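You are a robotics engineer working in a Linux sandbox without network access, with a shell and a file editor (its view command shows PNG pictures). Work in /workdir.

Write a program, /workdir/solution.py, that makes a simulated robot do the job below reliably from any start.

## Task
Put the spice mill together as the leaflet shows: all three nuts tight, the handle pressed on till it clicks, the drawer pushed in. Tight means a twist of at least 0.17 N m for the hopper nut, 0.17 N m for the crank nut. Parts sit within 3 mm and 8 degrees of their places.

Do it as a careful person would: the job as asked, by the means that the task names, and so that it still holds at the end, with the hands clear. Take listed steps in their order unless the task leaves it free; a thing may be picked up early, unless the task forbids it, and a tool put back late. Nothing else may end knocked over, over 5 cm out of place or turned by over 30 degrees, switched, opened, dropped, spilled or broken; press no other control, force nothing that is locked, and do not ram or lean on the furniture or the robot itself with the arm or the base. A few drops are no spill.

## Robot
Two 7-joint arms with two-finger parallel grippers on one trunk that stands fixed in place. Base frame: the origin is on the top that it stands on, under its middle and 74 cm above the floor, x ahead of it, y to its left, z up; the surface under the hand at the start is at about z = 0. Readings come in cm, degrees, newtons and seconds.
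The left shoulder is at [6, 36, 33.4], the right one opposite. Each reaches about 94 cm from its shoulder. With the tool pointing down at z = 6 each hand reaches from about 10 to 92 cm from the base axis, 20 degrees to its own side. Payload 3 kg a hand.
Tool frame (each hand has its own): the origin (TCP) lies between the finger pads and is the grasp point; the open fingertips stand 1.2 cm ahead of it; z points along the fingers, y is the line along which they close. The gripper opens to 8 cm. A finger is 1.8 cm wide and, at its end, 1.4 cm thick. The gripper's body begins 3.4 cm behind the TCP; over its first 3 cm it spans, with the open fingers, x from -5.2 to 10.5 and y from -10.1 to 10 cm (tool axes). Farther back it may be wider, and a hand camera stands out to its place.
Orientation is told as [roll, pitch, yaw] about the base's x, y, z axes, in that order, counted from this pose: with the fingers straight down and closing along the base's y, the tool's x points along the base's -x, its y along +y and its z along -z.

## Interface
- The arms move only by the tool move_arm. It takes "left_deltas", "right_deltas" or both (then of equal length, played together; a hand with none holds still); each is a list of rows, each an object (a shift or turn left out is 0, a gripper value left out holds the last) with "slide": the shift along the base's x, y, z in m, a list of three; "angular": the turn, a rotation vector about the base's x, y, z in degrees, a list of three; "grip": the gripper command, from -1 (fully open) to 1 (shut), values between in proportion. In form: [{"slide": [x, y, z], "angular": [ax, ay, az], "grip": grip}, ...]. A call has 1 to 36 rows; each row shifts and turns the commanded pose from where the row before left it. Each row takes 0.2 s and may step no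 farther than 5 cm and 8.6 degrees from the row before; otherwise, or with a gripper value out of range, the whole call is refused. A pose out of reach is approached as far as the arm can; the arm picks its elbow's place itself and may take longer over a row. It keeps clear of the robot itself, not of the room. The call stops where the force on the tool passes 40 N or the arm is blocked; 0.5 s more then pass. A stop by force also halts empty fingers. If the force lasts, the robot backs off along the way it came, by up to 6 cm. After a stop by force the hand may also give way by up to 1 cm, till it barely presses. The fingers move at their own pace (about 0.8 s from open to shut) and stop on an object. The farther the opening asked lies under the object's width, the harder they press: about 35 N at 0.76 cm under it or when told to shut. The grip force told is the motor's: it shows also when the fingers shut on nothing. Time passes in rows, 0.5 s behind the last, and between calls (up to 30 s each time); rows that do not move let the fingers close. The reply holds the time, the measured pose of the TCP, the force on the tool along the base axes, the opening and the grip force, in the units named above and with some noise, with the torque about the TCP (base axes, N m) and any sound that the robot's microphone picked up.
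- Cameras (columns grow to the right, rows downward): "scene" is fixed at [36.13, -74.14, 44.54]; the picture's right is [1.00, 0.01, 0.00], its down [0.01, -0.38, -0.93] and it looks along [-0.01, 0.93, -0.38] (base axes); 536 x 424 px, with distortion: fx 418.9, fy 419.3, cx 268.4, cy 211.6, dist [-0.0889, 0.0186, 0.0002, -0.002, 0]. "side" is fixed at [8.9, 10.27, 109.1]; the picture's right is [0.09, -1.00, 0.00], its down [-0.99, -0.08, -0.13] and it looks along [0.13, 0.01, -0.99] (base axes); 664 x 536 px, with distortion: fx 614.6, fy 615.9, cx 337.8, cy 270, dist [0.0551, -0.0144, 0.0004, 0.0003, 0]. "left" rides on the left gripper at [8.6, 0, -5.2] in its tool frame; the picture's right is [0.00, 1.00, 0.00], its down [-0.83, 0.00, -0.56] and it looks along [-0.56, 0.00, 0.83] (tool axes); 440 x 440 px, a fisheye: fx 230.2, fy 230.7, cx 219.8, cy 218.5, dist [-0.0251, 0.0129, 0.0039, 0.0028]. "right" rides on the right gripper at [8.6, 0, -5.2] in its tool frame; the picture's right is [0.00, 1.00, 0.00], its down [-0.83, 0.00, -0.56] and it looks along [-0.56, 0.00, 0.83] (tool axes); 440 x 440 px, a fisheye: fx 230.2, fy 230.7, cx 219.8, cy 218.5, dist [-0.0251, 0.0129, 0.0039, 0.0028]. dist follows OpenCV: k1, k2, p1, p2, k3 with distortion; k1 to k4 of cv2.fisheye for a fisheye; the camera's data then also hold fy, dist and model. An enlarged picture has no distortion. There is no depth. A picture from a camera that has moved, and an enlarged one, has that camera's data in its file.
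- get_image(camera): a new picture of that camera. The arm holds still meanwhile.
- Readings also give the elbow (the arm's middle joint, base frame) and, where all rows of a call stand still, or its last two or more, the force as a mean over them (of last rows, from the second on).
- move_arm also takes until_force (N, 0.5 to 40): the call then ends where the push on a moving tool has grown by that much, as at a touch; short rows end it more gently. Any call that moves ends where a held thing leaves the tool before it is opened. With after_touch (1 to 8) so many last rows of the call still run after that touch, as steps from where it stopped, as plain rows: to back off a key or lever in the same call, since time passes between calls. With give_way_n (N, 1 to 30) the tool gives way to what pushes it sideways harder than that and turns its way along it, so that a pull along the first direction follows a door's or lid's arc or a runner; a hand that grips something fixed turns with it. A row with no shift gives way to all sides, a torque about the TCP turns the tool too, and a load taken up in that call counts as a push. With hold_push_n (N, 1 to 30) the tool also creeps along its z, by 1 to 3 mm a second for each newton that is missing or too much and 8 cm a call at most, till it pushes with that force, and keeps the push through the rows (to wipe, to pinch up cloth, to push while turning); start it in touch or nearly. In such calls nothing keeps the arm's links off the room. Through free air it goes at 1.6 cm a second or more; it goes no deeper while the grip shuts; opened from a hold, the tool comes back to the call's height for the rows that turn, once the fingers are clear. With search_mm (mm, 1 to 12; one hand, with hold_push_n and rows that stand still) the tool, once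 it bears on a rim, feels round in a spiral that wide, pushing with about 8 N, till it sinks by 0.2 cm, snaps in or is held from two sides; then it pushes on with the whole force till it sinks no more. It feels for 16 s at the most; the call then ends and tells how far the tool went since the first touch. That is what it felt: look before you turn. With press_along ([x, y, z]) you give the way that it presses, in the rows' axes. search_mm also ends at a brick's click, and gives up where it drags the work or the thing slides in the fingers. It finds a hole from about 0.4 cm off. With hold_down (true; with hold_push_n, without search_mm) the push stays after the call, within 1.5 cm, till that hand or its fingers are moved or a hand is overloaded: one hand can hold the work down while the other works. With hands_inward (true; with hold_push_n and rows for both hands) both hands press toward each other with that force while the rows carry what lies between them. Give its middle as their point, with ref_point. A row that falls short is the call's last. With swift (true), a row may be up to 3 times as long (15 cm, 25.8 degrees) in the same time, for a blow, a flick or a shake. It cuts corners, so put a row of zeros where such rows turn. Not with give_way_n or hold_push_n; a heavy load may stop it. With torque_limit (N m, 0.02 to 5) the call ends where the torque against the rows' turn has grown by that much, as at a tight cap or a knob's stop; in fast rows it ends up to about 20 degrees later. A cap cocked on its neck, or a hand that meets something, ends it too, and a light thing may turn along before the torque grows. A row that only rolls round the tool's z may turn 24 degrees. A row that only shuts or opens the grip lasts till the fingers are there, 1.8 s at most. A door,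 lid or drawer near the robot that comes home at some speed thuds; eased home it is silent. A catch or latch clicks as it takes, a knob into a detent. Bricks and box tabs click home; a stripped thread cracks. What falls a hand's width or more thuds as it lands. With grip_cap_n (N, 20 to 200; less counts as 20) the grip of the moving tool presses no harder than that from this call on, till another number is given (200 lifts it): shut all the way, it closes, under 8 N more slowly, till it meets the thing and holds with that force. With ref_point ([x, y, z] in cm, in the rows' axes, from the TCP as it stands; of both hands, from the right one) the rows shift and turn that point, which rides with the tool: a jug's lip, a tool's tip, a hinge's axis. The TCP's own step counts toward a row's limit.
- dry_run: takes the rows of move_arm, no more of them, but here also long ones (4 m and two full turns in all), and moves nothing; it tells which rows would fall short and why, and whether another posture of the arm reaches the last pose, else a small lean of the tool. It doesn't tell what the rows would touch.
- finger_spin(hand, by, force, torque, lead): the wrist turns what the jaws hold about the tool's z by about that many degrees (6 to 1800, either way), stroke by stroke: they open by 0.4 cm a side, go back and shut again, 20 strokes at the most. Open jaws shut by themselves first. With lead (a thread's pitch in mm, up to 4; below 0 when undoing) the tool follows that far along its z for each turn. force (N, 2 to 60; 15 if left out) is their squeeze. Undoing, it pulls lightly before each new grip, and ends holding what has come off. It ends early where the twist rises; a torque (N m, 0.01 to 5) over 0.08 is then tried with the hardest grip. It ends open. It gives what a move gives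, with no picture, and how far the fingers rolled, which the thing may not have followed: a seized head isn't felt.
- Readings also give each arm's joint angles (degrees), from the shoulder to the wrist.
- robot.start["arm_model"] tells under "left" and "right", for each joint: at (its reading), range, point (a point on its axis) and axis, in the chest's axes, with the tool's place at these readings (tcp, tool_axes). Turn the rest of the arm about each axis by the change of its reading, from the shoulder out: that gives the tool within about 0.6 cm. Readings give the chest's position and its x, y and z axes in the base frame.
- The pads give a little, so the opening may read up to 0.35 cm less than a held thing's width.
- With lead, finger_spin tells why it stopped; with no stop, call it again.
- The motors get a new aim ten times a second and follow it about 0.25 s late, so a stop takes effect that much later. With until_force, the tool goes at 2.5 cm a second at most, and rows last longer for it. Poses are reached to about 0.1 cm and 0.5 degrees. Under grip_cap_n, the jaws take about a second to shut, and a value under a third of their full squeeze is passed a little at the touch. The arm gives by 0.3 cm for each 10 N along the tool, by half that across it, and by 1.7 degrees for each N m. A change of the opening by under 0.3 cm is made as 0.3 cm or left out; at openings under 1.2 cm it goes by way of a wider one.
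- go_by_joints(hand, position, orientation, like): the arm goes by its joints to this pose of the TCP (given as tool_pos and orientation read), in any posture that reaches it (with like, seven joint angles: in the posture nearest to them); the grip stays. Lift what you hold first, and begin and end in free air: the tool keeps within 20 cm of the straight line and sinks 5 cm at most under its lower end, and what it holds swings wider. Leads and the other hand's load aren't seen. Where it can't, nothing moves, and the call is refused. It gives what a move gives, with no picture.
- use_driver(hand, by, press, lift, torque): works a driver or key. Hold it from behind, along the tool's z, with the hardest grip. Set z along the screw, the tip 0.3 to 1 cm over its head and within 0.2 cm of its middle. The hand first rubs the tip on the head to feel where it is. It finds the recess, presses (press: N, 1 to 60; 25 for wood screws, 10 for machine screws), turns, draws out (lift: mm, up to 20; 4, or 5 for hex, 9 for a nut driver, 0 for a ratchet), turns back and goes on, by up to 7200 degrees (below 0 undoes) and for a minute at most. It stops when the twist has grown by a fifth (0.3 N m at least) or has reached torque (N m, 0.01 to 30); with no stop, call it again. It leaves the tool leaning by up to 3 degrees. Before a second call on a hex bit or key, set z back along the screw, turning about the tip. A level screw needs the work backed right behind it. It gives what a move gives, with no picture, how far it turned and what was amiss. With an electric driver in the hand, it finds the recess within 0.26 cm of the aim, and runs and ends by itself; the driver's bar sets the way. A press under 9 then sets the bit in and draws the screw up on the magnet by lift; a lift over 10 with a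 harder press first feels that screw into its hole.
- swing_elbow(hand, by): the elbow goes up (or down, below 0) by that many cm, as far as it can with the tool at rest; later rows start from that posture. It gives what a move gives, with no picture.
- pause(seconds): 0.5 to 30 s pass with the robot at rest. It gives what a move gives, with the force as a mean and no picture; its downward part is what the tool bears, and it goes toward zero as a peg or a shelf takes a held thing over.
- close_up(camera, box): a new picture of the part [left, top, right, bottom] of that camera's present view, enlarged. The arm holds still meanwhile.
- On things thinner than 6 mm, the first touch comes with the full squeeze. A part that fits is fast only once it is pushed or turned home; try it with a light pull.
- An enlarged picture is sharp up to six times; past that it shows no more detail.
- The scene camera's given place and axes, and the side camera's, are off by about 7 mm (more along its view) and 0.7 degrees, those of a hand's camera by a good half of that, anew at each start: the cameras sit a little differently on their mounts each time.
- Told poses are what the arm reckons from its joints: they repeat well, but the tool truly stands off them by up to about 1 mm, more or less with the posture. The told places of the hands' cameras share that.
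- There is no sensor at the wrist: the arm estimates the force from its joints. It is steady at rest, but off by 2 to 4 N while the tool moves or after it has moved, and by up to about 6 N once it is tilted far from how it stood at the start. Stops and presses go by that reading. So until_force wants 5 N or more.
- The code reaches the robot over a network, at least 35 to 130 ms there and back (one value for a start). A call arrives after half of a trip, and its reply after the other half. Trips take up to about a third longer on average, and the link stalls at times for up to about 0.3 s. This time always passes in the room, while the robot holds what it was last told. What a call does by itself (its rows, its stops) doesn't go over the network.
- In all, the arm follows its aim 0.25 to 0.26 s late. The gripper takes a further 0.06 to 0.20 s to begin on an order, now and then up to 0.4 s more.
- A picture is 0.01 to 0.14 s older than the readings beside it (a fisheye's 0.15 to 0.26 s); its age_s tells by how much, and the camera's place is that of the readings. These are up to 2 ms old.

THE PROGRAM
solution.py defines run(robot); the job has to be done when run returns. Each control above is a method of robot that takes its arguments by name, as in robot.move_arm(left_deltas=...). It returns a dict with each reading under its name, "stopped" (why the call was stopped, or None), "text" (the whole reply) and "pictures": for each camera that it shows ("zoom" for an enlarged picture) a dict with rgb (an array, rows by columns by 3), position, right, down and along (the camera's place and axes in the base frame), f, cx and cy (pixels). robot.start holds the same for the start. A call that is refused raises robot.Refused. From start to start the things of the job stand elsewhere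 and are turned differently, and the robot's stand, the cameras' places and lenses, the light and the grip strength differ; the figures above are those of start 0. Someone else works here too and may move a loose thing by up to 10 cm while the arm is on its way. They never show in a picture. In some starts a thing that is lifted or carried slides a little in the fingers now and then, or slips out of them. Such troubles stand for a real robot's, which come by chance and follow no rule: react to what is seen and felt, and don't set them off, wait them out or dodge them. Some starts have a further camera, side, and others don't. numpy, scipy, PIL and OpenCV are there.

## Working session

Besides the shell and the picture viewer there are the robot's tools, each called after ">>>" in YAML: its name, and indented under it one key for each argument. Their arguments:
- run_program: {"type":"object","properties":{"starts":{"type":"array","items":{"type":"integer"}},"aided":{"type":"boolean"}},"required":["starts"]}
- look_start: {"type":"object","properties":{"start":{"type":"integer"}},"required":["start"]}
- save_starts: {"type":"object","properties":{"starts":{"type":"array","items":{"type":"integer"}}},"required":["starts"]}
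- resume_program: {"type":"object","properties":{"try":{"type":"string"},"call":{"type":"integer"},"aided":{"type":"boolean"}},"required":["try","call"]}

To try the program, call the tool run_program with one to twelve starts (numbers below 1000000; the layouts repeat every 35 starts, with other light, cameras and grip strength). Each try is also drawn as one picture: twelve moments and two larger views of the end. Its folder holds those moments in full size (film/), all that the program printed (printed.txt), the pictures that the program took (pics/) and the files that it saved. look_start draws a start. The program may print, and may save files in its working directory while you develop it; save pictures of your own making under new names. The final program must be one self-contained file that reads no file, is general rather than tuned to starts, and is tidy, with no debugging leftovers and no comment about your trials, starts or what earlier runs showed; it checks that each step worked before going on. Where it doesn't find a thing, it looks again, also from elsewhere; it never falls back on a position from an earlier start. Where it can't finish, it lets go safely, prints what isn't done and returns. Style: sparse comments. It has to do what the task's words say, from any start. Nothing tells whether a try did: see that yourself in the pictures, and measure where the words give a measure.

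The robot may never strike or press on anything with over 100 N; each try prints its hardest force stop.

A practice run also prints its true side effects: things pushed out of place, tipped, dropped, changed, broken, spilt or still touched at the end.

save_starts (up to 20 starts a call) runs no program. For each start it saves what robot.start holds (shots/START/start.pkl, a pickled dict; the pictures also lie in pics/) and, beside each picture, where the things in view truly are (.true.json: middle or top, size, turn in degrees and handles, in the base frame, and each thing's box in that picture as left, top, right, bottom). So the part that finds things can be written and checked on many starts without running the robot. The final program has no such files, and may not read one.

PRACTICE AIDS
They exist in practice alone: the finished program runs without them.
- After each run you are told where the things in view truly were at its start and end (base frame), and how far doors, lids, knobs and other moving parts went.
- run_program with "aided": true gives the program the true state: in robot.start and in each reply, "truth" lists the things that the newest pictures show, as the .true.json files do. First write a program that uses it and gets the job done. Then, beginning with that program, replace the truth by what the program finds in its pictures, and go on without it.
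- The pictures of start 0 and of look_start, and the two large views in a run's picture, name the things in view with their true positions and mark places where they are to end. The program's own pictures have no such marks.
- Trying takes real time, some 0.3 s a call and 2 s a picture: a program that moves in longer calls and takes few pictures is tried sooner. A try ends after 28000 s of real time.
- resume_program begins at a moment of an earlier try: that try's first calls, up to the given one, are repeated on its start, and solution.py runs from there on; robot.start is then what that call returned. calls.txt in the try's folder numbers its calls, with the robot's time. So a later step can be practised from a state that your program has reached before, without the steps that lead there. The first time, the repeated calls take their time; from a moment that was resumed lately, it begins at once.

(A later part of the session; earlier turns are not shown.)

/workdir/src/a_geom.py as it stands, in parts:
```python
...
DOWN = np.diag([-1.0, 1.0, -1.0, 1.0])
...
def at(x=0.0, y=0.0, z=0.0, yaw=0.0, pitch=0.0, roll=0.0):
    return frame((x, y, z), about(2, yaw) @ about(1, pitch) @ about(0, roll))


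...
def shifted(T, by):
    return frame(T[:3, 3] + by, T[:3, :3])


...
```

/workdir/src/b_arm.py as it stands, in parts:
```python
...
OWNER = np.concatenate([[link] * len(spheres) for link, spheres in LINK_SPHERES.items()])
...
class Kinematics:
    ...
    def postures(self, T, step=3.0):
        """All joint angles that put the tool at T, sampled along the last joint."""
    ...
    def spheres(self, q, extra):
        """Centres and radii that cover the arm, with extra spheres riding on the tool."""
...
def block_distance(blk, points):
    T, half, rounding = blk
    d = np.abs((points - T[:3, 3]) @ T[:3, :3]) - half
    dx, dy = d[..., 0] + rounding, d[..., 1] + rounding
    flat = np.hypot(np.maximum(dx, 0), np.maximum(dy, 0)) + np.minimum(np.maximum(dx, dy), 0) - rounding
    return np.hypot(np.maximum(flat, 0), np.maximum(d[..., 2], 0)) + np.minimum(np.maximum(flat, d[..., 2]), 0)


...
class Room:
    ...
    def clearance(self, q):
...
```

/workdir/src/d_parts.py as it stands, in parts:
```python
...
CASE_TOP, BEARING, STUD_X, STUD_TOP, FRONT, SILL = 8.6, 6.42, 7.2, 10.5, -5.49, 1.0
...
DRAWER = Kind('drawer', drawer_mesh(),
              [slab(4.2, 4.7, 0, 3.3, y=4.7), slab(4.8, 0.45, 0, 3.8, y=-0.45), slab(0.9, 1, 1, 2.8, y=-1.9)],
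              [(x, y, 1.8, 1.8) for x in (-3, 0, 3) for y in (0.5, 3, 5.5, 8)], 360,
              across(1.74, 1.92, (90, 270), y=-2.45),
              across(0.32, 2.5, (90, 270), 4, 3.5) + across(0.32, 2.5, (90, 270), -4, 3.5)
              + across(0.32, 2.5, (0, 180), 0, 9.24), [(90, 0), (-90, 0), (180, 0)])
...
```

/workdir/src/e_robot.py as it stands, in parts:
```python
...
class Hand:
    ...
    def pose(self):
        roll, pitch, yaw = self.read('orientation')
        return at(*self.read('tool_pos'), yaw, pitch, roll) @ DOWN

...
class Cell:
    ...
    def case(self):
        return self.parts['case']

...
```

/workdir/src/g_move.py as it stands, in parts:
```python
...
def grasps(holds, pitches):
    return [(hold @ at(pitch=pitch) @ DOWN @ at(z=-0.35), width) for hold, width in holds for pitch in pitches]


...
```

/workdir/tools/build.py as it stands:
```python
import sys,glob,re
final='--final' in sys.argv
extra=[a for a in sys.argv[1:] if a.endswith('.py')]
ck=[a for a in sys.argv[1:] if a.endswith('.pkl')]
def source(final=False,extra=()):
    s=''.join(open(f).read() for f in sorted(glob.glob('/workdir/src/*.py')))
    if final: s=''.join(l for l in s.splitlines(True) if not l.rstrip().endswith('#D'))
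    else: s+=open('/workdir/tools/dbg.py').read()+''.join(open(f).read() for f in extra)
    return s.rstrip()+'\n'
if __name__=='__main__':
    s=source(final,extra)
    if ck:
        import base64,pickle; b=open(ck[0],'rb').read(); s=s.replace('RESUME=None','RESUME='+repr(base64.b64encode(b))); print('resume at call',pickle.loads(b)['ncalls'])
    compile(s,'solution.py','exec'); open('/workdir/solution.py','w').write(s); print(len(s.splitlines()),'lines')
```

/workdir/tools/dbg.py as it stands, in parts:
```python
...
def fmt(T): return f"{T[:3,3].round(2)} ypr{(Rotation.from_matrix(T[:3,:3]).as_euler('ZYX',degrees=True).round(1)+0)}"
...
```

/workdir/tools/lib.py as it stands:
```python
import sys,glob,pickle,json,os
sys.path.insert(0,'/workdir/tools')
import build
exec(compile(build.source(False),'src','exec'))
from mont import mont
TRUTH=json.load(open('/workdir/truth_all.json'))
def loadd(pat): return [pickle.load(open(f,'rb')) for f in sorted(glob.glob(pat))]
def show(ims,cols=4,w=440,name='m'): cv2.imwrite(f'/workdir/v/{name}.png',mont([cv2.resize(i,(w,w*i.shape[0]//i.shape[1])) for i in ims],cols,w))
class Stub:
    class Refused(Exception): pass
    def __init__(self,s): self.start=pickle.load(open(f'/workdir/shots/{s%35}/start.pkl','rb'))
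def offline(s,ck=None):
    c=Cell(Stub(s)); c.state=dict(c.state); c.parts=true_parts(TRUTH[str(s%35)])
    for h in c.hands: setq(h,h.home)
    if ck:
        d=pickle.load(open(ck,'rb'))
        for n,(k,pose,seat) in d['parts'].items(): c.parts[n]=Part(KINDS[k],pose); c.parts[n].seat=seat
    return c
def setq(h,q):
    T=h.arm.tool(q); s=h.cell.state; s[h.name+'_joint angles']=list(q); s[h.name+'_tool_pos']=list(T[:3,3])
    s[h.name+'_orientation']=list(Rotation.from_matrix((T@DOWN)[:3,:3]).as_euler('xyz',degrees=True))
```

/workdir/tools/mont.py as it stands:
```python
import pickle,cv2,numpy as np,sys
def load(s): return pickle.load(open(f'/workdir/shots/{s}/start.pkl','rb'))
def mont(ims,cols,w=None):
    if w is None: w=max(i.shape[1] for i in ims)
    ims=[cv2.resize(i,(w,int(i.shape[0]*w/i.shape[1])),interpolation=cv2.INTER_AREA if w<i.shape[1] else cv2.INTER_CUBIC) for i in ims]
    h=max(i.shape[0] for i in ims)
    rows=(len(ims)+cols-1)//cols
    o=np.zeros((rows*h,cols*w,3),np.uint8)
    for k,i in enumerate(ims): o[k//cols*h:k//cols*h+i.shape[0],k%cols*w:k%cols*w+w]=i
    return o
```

View /workdir/v/m.png

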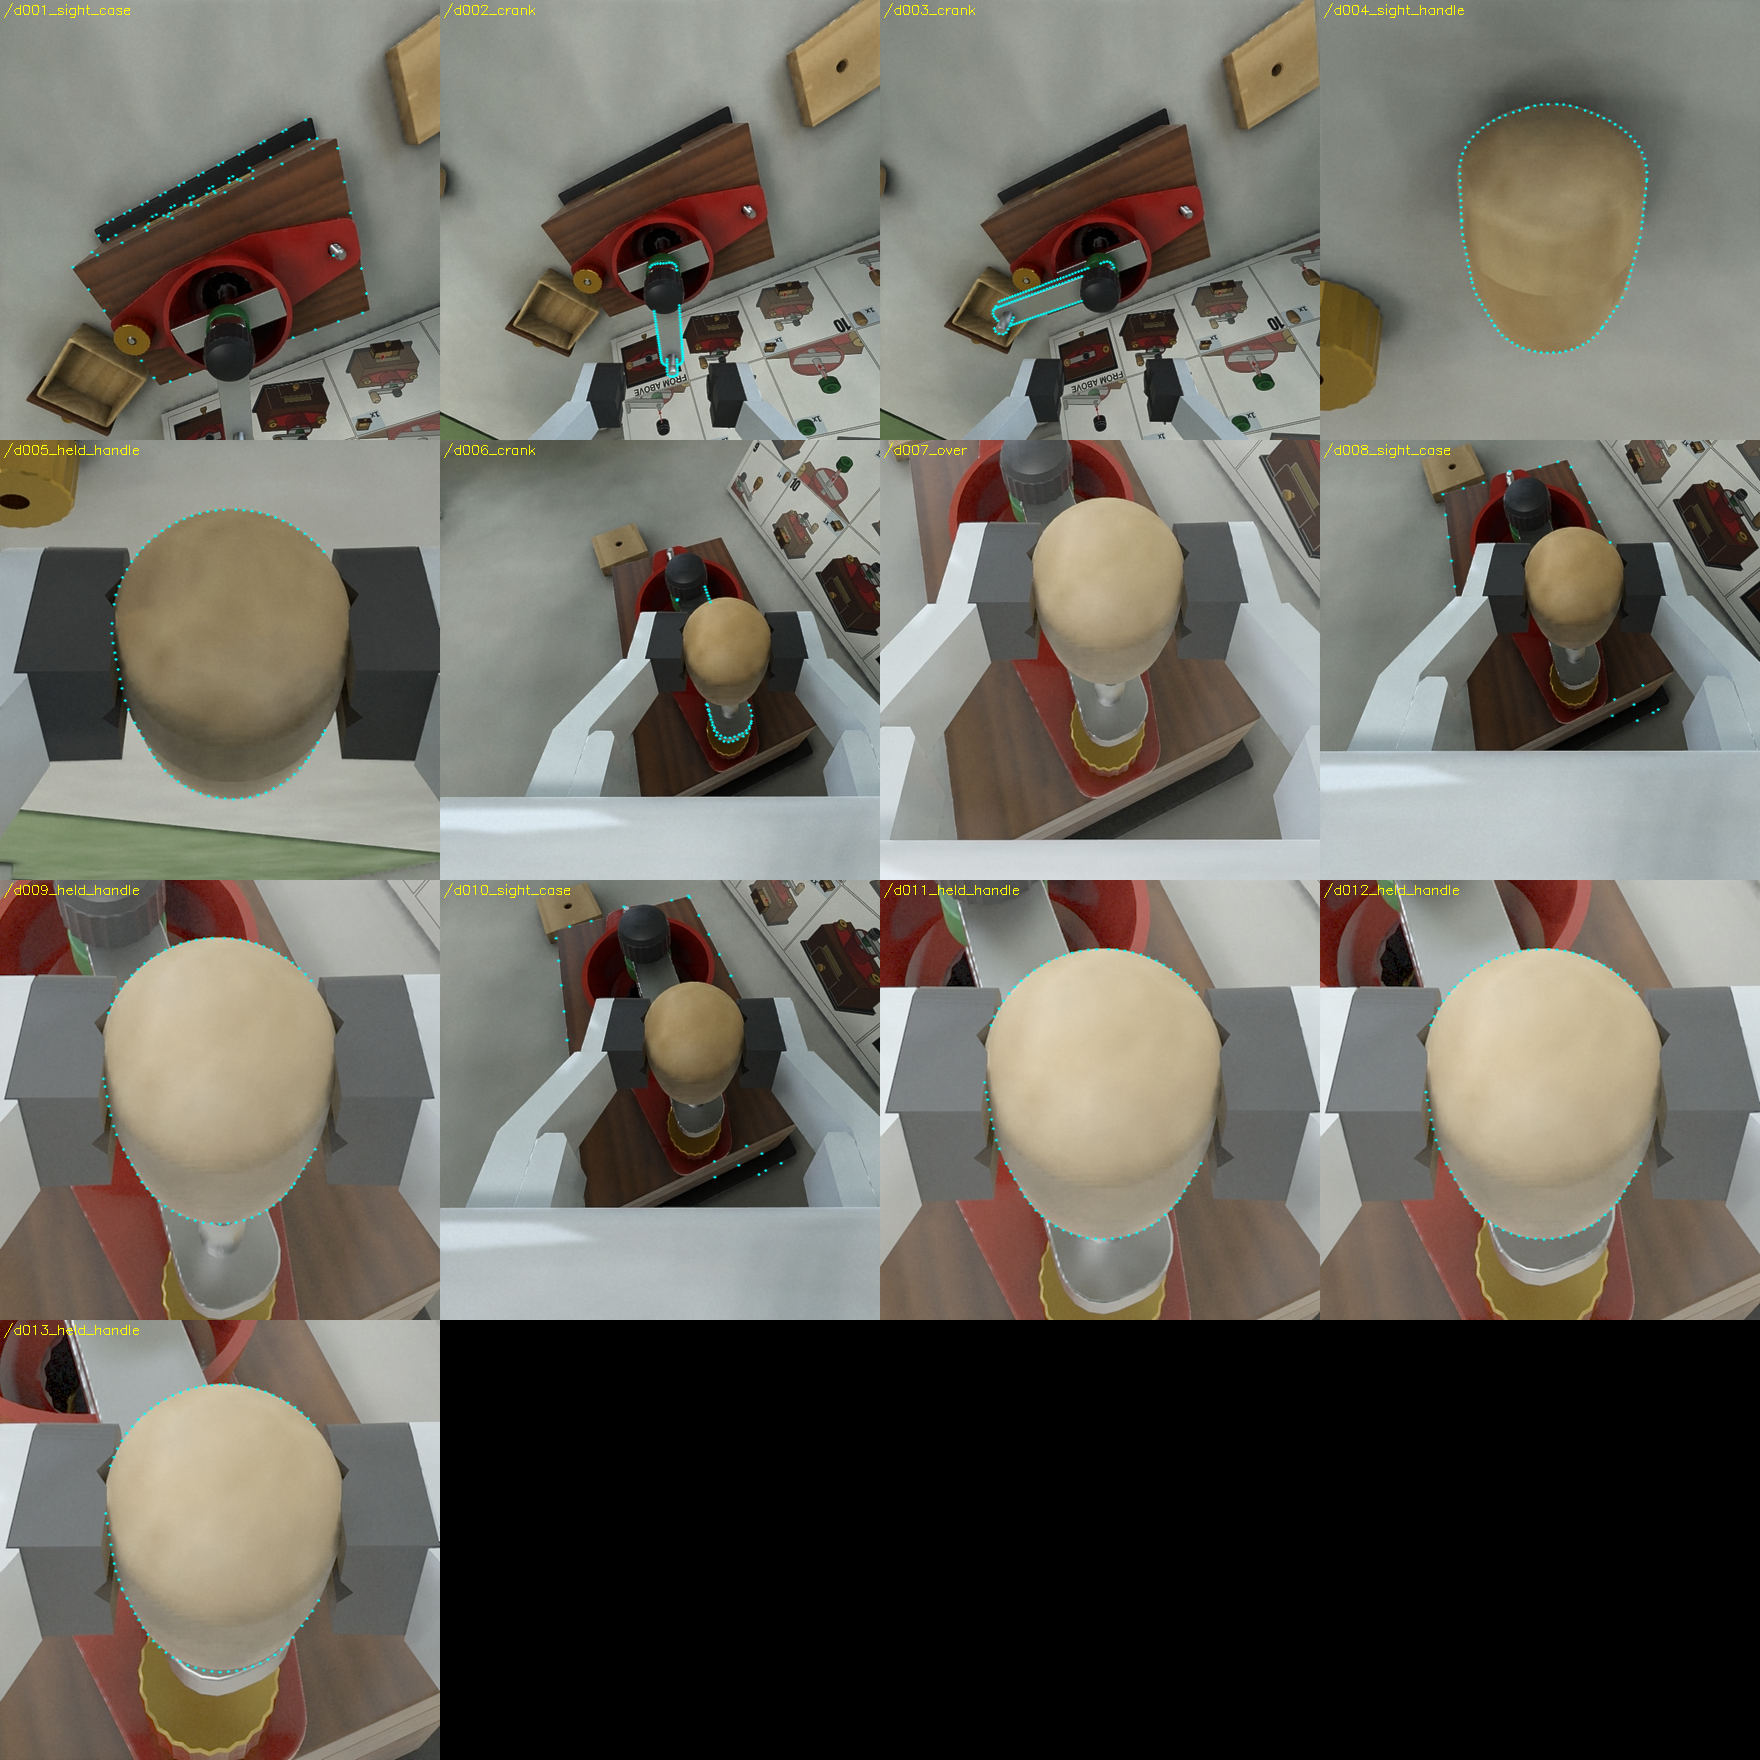

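```bash
cd /workdir/tools; cat >> lib.py <<'E'
def why(room,T):
    qs=room.arm.postures(T,6.)
    if not len(qs): return 'noIK'
    g=room.clearance(qs); q=qs[g.argmax()]
    if g.max()>0: return f'ok{g.max():.1f}'
    c,r=room.arm.spheres(q,room.extra); c=c[0]; owner=np.r_[OWNER,[7]*len(room.extra)]; out=[]
    for i,b in enumerate(room.blocks):
        d=block_distance(b,c)-r-np.where(owner<6,1.5,0); k=d.argmin()
        if d[k]<0: out.append(f'blk{b[1].round(1)}:link{owner[k]}#{k}:{d[k]:.1f}')
    for b in room.stand:
        d=np.where(owner>=3,block_distance(b,c)-r-.3,9); k=d.argmin()
        if d[k]<0: out.append(f'stand{b[1].round(1)}:link{owner[k]}:{d[k]:.1f}')
    return f'{g.max():.1f} '+' '.join(out)
E
cat > t_b.py <<'E'
from lib import *
c=offline(18,'/workdir/runs/025_start18/ck_handle.pkl'); P=c.parts; p=P['drawer']; seat=at(0,FRONT,SILL); out=-c.case.pose[:3,1]
for h in c.hands:
  room=h.room(3.3,(p,),alone=True)
  for G,w in grasps(DRAWER.holds,(-30,-20,0,10,20,30,45)):
    T=c.case.pose@seat@G
    if (T[:3,2]@out)<.1: print(h.name,fmt(G@DOWN),[why(room,x) for x in (shifted(T,10.2*out),T,p.pose@G)])
E
OMP_NUM_THREADS=1 python3 t_b.py | cut -c1-250
```

```text
left [-0.   -2.62  2.22] ypr[ 90. -30.   0.] ['-3.4 stand[11.   3.2  2.2]:link4:-2.6 stand[ 2.5  2.5 40. ]:link4:-3.4', 'ok1.3', 'noIK']
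left [-0.   -2.57  2.25] ypr[ 90. -20.   0.] ['ok1.5', 'ok1.1', 'noIK']
left [ 0.   -2.45  2.27] ypr[90.  0.  0.] ['ok1.4', '-1.7 blk[5.5 2.8 0.2]:link6#39:-0.1 blk[3.6 3.6 2.2]:link6#39:-1.7 blk[8.7 5.5 4.3]:link6#39:-0.1', 'noIK']
left [ 0.   -2.45  2.27] ypr[-90.   0.   0.] ['ok1.5', '-2.9 blk[2.4 2.4 1.2]:link6#41:-1.8 blk[1.3 1.3 1. ]:link6#41:-1.0 blk[0.5 0.5 4.5]:link6#41:-1.2 blk[8.7 1.9 0.2]:link6#41:-1.6 blk[5.5 2.8 0.2]:link6#41:-1.6 blk[3.6 3.6 2.2]:link6#41:-2.9 blk
left [-0.   -2.51  2.26] ypr[-90.  10.   0.] ['ok3.3', '-4.1 blk[2.4 2.4 1.2]:link6#41:-0.3 blk[0.5 0.5 4.5]:link6#41:-2.5 blk[8.7 1.9 0.2]:link6#41:-0.1 blk[5.5 2.8 0.2]:link6#41:-0.1 blk[3.6 3.6 2.2]:link6#41:-4.1', 'ok3.6']
left [-0.   -2.57  2.25] ypr[-90.  20.   0.] ['ok3.2', '-2.9 blk[0.5 0.5 4.5]:link6#41:-1.0 blk[3.6 3.6 2.2]:link6#41:-2.9 blk[1.2 1.2 0.6]:link6#41:-1.1', 'noIK']
left [-0.   -2.62  2.22] ypr[-90.  30.   0.] ['ok0.7', '-1.9 blk[3.6 3.6 2.2]:link6#41:-1.9', 'noIK']
left [-0.   -2.7   2.17] ypr[-90.  45.   0.] ['-2.6 stand[11.   3.2  2.2]:link6:-2.6 stand[ 2.5  2.5 40. ]:link6:-1.2', 'ok0.6', 'noIK']
right [-0.   -2.62  2.22] ypr[ 90. -30.   0.] ['-2.2 stand[11.   3.2  2.2]:link4:-2.2 stand[ 2.5  2.5 40. ]:link4:-1.4', 'ok1.3', 'ok1.0']
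right [-0.   -2.57  2.25] ypr[ 90. -20.   0.] ['ok1.5', 'ok1.1', 'ok2.9']
right [ 0.   -2.45  2.27] ypr[90.  0.  0.] ['ok1.4', '-1.7 blk[1.3 1.3 1.8]:link4#13:-1.6 blk[5.5 2.8 0.2]:link6#39:-0.1 blk[3.6 3.6 2.2]:link6#39:-1.7 blk[8.7 5.5 4.3]:link6#39:-0.1', 'ok3.3']
right [ 0.   -2.45  2.27] ypr[-90.   0.   0.] ['ok1.5', '-2.9 blk[2.4 2.4 1.2]:link6#41:-1.8 blk[1.3 1.3 1. ]:link6#41:-1.0 blk[0.5 0.5 4.5]:link6#41:-1.2 blk[8.7 1.9 0.2]:link6#41:-1.6 blk[5.5 2.8 0.2]:link6#41:-1.6 blk[3.6 3.6 2.2]:link6#41:-2.9 bl
right [-0.   -2.51  2.26] ypr[-90.  10.   0.] ['ok3.3', '-4.1 blk[2.4 2.4 1.2]:link6#41:-0.3 blk[0.5 0.5 4.5]:link6#41:-2.5 blk[8.7 1.9 0.2]:link6#41:-0.1 blk[5.5 2.8 0.2]:link6#41:-0.1 blk[3.6 3.6 2.2]:link6#41:-4.1', 'ok3.9']
right [-0.   -2.57  2.25] ypr[-90.  20.   0.] ['ok3.2', '-2.9 blk[0.5 0.5 4.5]:link6#41:-1.0 blk[3.6 3.6 2.2]:link6#41:-2.9 blk[1.2 1.2 0.6]:link6#41:-1.1', 'ok4.5']
right [-0.   -2.62  2.22] ypr[-90.  30.   0.] ['ok0.7', '-1.9 blk[3.6 3.6 2.2]:link6#41:-1.9', 'ok4.5']
right [-0.   -2.7   2.17] ypr[-90.  45.   0.] ['-2.6 stand[11.   3.2  2.2]:link6:-2.6 stand[ 2.5  2.5 40. ]:link6:-1.2', 'ok0.6', 'ok2.6']
```

```bash
cd /workdir && wc -l src/*.py tools/*.py && ls runs | tail -5
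```

```text
    89 src/a_geom.py
   229 src/b_arm.py
   274 src/c_eye.py
   162 src/d_parts.py
   155 src/e_robot.py
    81 src/f_look.py
   191 src/g_move.py
   196 src/h_steps.py
    56 tools/base.py
    14 tools/build.py
    30 tools/bundle.py
    68 tools/dbg.py
   101 tools/dims.py
    31 tools/kin.py
    34 tools/lib.py
    12 tools/m.py
    26 tools/map.py
    10 tools/mont.py
    19 tools/ov_arm.py
     7 tools/t_a.py
     7 tools/t_b.py
    19 tools/t_cal.py
    19 tools/t_case.py
    12 tools/t_fing.py
     7 tools/t_plan.py
     7 tools/x_0.py
    38 tools/x_1.py
     8 tools/x_2.py
    24 tools/x_3.py
    44 tools/x_cal.py
    45 tools/x_explore.py
  2015 total
022_start18
023_start18
024_start18
025_start18
026_start18
```

```bash
cd /workdir && cat src/a_geom.py src/b_arm.py
```

```text
"""Assembles the spice mill with two arms. Lengths are in cm, angles in degrees."""
import collections
import copy
import itertools

import cv2
import numpy as np
from scipy.spatial.transform import Rotation

X, Y, Z = np.eye(3)
DOWN = np.diag([-1.0, 1.0, -1.0, 1.0])
HANDS = ('left', 'right')


class Failed(Exception):
    """A step did not work out."""


# ---------------------------------------------------------------- geometry

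def norm(v):
    return np.linalg.norm(v, axis=-1)


def unit(v):
    return v / (norm(v)[..., None] + 1e-12)


def wrap(angle, period=360):
    return (angle + period / 2) % period - period / 2


def about(axis, angle):
    """Rotation matrices about the coordinate axis 0, 1 or 2."""
    a = np.radians(angle)
    j, k = (axis + 1) % 3, (axis + 2) % 3
    R = np.zeros(np.shape(a) + (3, 3))
    R[..., axis, axis] = 1
    R[..., j, j] = R[..., k, k] = np.cos(a)
    R[..., k, j] = np.sin(a)
    R[..., j, k] = -np.sin(a)
    return R


def frame(p, R):
    T = np.eye(4)
    T[:3, :3], T[:3, 3] = R, p
    return T


def at(x=0.0, y=0.0, z=0.0, yaw=0.0, pitch=0.0, roll=0.0):
    return frame((x, y, z), about(2, yaw) @ about(1, pitch) @ about(0, roll))


def inv(T):
    return frame(-T[:3, 3] @ T[:3, :3], T[:3, :3].T)


def apply(T, points):
    return np.asarray(points, float) @ T[:3, :3].T + T[:3, 3]


def shifted(T, by):
    return frame(T[:3, 3] + by, T[:3, :3])


def turn(vector):
    return Rotation.from_rotvec(vector, degrees=True).as_matrix()


def turn_between(A, B):
    return Rotation.from_matrix(B[:3, :3] @ A[:3, :3].T).as_rotvec(degrees=True)


def angle_between(a, b):
    return np.degrees(np.arctan2(norm(np.cross(a, b)), np.dot(a, b)))


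def heading(v):
    return np.degrees(np.arctan2(v[1], v[0]))


def yaw_of(T):
    return heading(T[:3, 0])


def blend(A, B, s):
    return frame(A[:3, 3] + s * (B[:3, 3] - A[:3, 3]), turn(s * turn_between(A, B)) @ A[:3, :3])


# ---------------------------------------------------------------- arm model

LINKS = np.array([[0, 0, 0], [0, 0, 0], [0, 0, 0], [8.25, 0, 31.6], [-8.25, 0, 38.4], [0, 0, 0], [-8.8, 0, 20.7]])


def bead(a, b, radius, count):
    return [(*p, radius) for p in np.linspace(a, b, count)]


# Spheres (x, y, z, radius) in the frame of each joint; the last frame is the tool's.
LINK_SPHERES = {
    0: bead((0, -6, 0), (0, 6, 0), 6.8, 3),
    2: bead((0, 0, 9), (0, 0, 22), 6.5, 3),
    3: bead((0, -5.5, 0), (0, 5.5, 0), 6.8, 3) + bead((-8.25, 0, 8), (-8.25, 0, 16), 6.5, 2),
    4: bead((0, 0, -16), (0, 0, -8), 7.0, 2) + bead((0, -6, 0), (0, 6, 0), 5.4, 4),
    6: bead((0, 0, -24.5), (0, 0, -14), 5.0, 3) + bead((0, -6, -12.5), (0, 6, -12.5), 3.6, 2)
    + bead((0, -7.3, -8.2), (0, 7.3, -8.2), 3.4, 6) + bead((0, -8.4, -5.3), (0, 8.4, -5.3), 2.3, 11)
    + [(-3.6, 0, -7.6, 2.4), (5.5, 0, -8.2, 1.6), (9.2, 0, -6.2, 2.0)],
}
OWNER = np.concatenate([[link] * len(spheres) for link, spheres in LINK_SPHERES.items()])
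LINK_RADII = np.concatenate([np.array(spheres)[:, 3] for spheres in LINK_SPHERES.values()])


def finger_spheres(width):
    shape = [(-0.4, 0.7, 0.6, 0.7), (0.4, 0.7, 0.6, 0.7), (0, 0.9, -0.6, 1.0), (0, 1.5, -2.2, 1.3)]
    return np.array([(x, side * (width / 2 + y), z, r) for side in (-1, 1) for x, y, z, r in shape])


class Kinematics:
    def __init__(self, model, chest):
        self.shoulder = chest + model['point'][0]
        limit = np.array([125, 100, 115, 176, 166, 155, 166])[:, None]
        self.range = np.clip(np.array(model['range'], float), -limit, limit)
        self.sign = np.where(np.arange(7) % 2, 1.0, np.sign(model['axis'][0][2]))

    def frames(self, q):
        b = np.asarray(q, float) * self.sign
        p, R, out = self.shoulder + np.zeros(b.shape[:-1] + (3,)), np.eye(3), []
        for i in range(7):
            p = p + R @ LINKS[i]
            R = R @ about(2 - i % 2, b[..., i])
            out.append((p, R))
        return out

    def tool(self, q):
        return frame(*self.frames(q)[-1])

    def slack(self, q):
        return np.minimum(q - self.range[:, 0], self.range[:, 1] - q)

    def postures(self, T, step=3.0):
        """All joint angles that put the tool at T, sampled along the last joint."""
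        last = np.arange(*self.range[6], step) * self.sign[6]
        b7 = np.tile(last, 4)
        wrist_side, shoulder_side = np.repeat([[1, 1, -1, -1], [1, -1, 1, -1]], len(last), axis=1)
        R6 = T[:3, :3] @ about(2, -b7)
        wrist = T[:3, 3] - self.shoulder - R6 @ LINKS[6]
        upper, fore = norm(LINKS[3]), norm(LINKS[4])
        with np.errstate(invalid='ignore'):
            b4 = np.degrees(np.arccos((norm(wrist) ** 2 - upper ** 2 - fore ** 2) / (2 * upper * fore)))
            b4 += angle_between(LINKS[3], LINKS[4])
            v4 = about(1, -b4) @ LINKS[3] + LINKS[4]
            v6 = np.einsum('nji,nj->ni', R6, wrist)
            sin5 = -v6[:, 1] / v4[:, 0]
            cos5 = wrist_side * np.sqrt(1 - sin5 ** 2)
        b5 = np.degrees(np.arctan2(sin5, cos5))
        b6 = np.degrees(np.arctan2(v4[:, 0] * cos5, v4[:, 2]) - np.arctan2(v6[:, 0], v6[:, 2]))
        b6 = wrap(b6 - 70) + 70
        R3 = R6 @ about(1, -b6) @ about(2, -b5) @ about(1, -b4) * shoulder_side[:, None, None]
        b1 = np.degrees(np.arctan2(R3[:, 1, 2], R3[:, 0, 2]))
        b2 = shoulder_side * np.degrees(np.arccos(np.clip(R3[:, 2, 2] * shoulder_side, -1, 1)))
        b3 = np.degrees(np.arctan2(R3[:, 2, 1], -R3[:, 2, 0]))
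        q = np.c_[b1, b2, b3, b4, b5, b6, b7] * self.sign
        return q[(self.slack(q) > 2).all(1)]

    def awkwardness(self, q):
        near_limit = np.maximum(0, 1 - self.slack(q) / [20, 20, 20, 10, 20, 15, 20]) ** 2
        stretched = np.maximum(0, 65 - q[..., 3]) / 25
        return (q[..., 0] / 90) ** 4 + (q[..., 2] / 70) ** 2 + (q[..., 4] / 110) ** 2 + 2 * near_limit.sum(-1) + stretched ** 2

    def spheres(self, q, extra):
        """Centres and radii that cover the arm, with extra spheres riding on the tool."""
        frames = self.frames(np.atleast_2d(q))
        centres = []
        for link, spheres in (*LINK_SPHERES.items(), (6, extra)):
            p, R = frames[link]
            centres.append(p[:, None] + np.asarray(spheres)[:, :3] @ R.transpose(0, 2, 1))
        return np.concatenate(centres, 1), np.r_[LINK_RADII, extra[:, 3]]


def block(T, half, rounding=0.0):
    """A box about T with rounded upright edges; a cylinder where the rounding is its half width."""
    return T, np.array(half, float), rounding


def block_distance(blk, points):
    T, half, rounding = blk
    d = np.abs((points - T[:3, 3]) @ T[:3, :3]) - half
    dx, dy = d[..., 0] + rounding, d[..., 1] + rounding
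    flat = np.hypot(np.maximum(dx, 0), np.maximum(dy, 0)) + np.minimum(np.maximum(dx, dy), 0) - rounding
    return np.hypot(np.maximum(flat, 0), np.maximum(d[..., 2], 0)) + np.minimum(np.maximum(flat, d[..., 2]), 0)


def stand_blocks(shoulders):
    blocks = [block(at(z=5), (5.8, 5.8, 5), 5.8), block(at(-2.5, 0, 11.3), (11, 3.2, 2.2)),
              block(at(-12.8, 0, 48, pitch=-19.5), (2.5, 2.5, 40), 2.5)]
    for x, y, _ in shoulders:
        blocks += [block(at(x, y, 14), (6.5, 6.5, 14), 6.5), block(at(x - 3.5, y, 7.5), (13.5, 10, 7.5), 10)]
    return blocks


class Room:
    """What one arm has to keep clear of, and the search for postures and paths in it."""

    def __init__(self, arm, extra, blocks, stand, other):
        self.arm, self.extra, self.blocks, self.stand, self.other = arm, extra, blocks, stand, other

    def clearance(self, q):
        c, r = self.arm.spheres(q, self.extra)
        owner = np.r_[OWNER, [7] * len(self.extra)]
        gap = np.where(owner < 7, c[..., 2] - r, 9.0)
        for blk in self.blocks:
            gap = np.minimum(gap, block_distance(blk, c) - r)
        gap -= np.where(owner < 6, 1.5, 0.0)
        far, near = owner >= 3, owner <= 2
        for blk in self.stand:
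            gap[:, far] = np.minimum(gap[:, far], block_distance(blk, c[:, far]) - r[far] - 0.3)
        wrist = (owner >= 4) & (np.arange(len(r)) > np.argmax(owner == 4) + 1)
        own = norm(c[:, wrist, None] - c[:, None, near]) - r[wrist, None] - r[near]
        oc, orad = self.other
        square = (c ** 2).sum(-1)[..., None] + (oc ** 2).sum(-1) - 2 * c @ oc.T
        other = np.sqrt(np.maximum(square, 0)) - r[:, None] - orad - 1.0
        return np.minimum(gap.min(1), np.minimum(own.min((1, 2)), other.min((1, 2))))

    def follow(self, poses, start=None, roomy=1.5):
        """Best continuous postures through these tool poses as (cost, postures), or None."""
        steps = [poses[0]]
        for A, B in zip(poses, poses[1:]):
            count = int(max(norm(B[:3, 3] - A[:3, 3]) / 3, norm(turn_between(A, B)) / 15)) + 1
            steps += [blend(A, B, (i + 1) / count) for i in range(count)]
        chain = self.arm.postures(steps[0], 6.0) if start is None else np.array([start])
        chain = chain[np.argsort(self.arm.awkwardness(chain))[:40], None]
        for T in steps[1:]:
            options = self.arm.postures(T)
            if not len(options) or not len(chain):
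                return None
            jump = norm(chain[:, -1, None] - options)
            chain = np.concatenate([chain, options[jump.argmin(1), None]], 1)[jump.min(1) < 32]
        if not len(chain):
            return None
        cost = self.arm.awkwardness(chain).max(1)
        order = np.argsort(cost)
        for pick in (order[:3], order[3::2]):
            if len(pick):
                gap = self.clearance(chain[pick].reshape(-1, 7)).reshape(len(pick), -1).min(1)
                total = np.where(gap > 0, cost[pick] + 2 * np.maximum(0, 1 - gap / roomy) ** 2, np.inf)
                if np.isfinite(total.min()):
                    return total.min(), chain[pick[total.argmin()]]
        return None

    def path(self, start, goal, margin=2.0):
        """Joint waypoints from start to goal."""
        ends = np.minimum(self.clearance(np.array([start, goal])) - 0.15, margin)

        def free(a, b):
            q = np.linspace(a, b, int(np.abs(b - a) @ [1, 1, 0.8, 0.8, 0.4, 0.4, 0.2] / 2) + 2)
            need = np.minimum(ends[0] + 0.04 * norm(q - start), ends[1] + 0.04 * norm(q - goal))
            need = np.minimum(need, margin)
            return all((self.clearance(q[s]) >= need[s]).all() for s in (slice(None, None, 7), slice(None)))

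        if free(start, goal):
            return [goal]
        raised = [self.raised(q) for q in (start, goal)]
        for a, b in sorted(itertools.product(*raised), key=lambda ab: norm(ab[0] - start) + norm(ab[1] - goal)):
            if free(start, a) and free(b, goal) and free(a, b):
                return self.shortened([start, a, b, goal], free)
        return self.shortened(self.grow(start, goal, raised, free), free)

    def raised(self, q):
        T, out = self.arm.tool(q), [q]
        outward = unit((T[:3, 3] - self.arm.shoulder) * (1, 1, 0))
        for by in (6 * Z, 14 * Z, 24 * Z, 8 * Z + 10 * outward):
            options = self.arm.postures(shifted(T, by))
            if len(options):
                out.append(options[norm(options - q).argmin()])
        return out

    def grow(self, start, goal, raised, free):
        """Two random trees that grow toward each other."""
        rng = np.random.default_rng(0)
        trees = [[(root, None)] + [(q, 0) for q in more[1:] if free(root, q)]
                 for root, more in zip((start, goal), raised)]

        def extend(tree, aim, steps):
            index = norm(np.array([q for q, _ in tree]) - aim).argmin()
            for _ in range(steps):
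                q = tree[index][0]
                new = q + (aim - q) * min(1, 30 / (norm(aim - q) + 1e-9))
                if not free(q, new):
                    break
                tree.append((new, index))
                index = len(tree) - 1
                if norm(new - aim) < 1e-6:
                    break
            return index

        def branch(tree, index):
            return [] if index is None else [tree[index][0]] + branch(tree, tree[index][1])

        for i in range(700):
            aim = start + rng.uniform() * (goal - start) + rng.normal(0, 20 + i / 10, 7)
            aim = np.clip(aim, self.arm.range[:, 0] + 6, np.minimum(self.arm.range[:, 1] - 6, 168))
            aim[5] = min(aim[5], 130)
            a, b = i % 2, 1 - i % 2
            tips = {a: extend(trees[a], aim, 2)}
            tips[b] = extend(trees[b], trees[a][tips[a]][0], 20)
            if norm(trees[0][tips[0]][0] - trees[1][tips[1]][0]) < 1e-6:
                return branch(trees[0], tips[0])[::-1] + branch(trees[1], tips[1])[1:]
        raise Failed('no free path')

    @staticmethod
    def shortened(points, free):
        out, i = [], 0
        while i < len(points) - 1:
            i = next(j for j in range(len(points) - 1, i, -1) if j == i + 1 or free(points[i], points[j]))
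            out.append(points[i])
        return out
```

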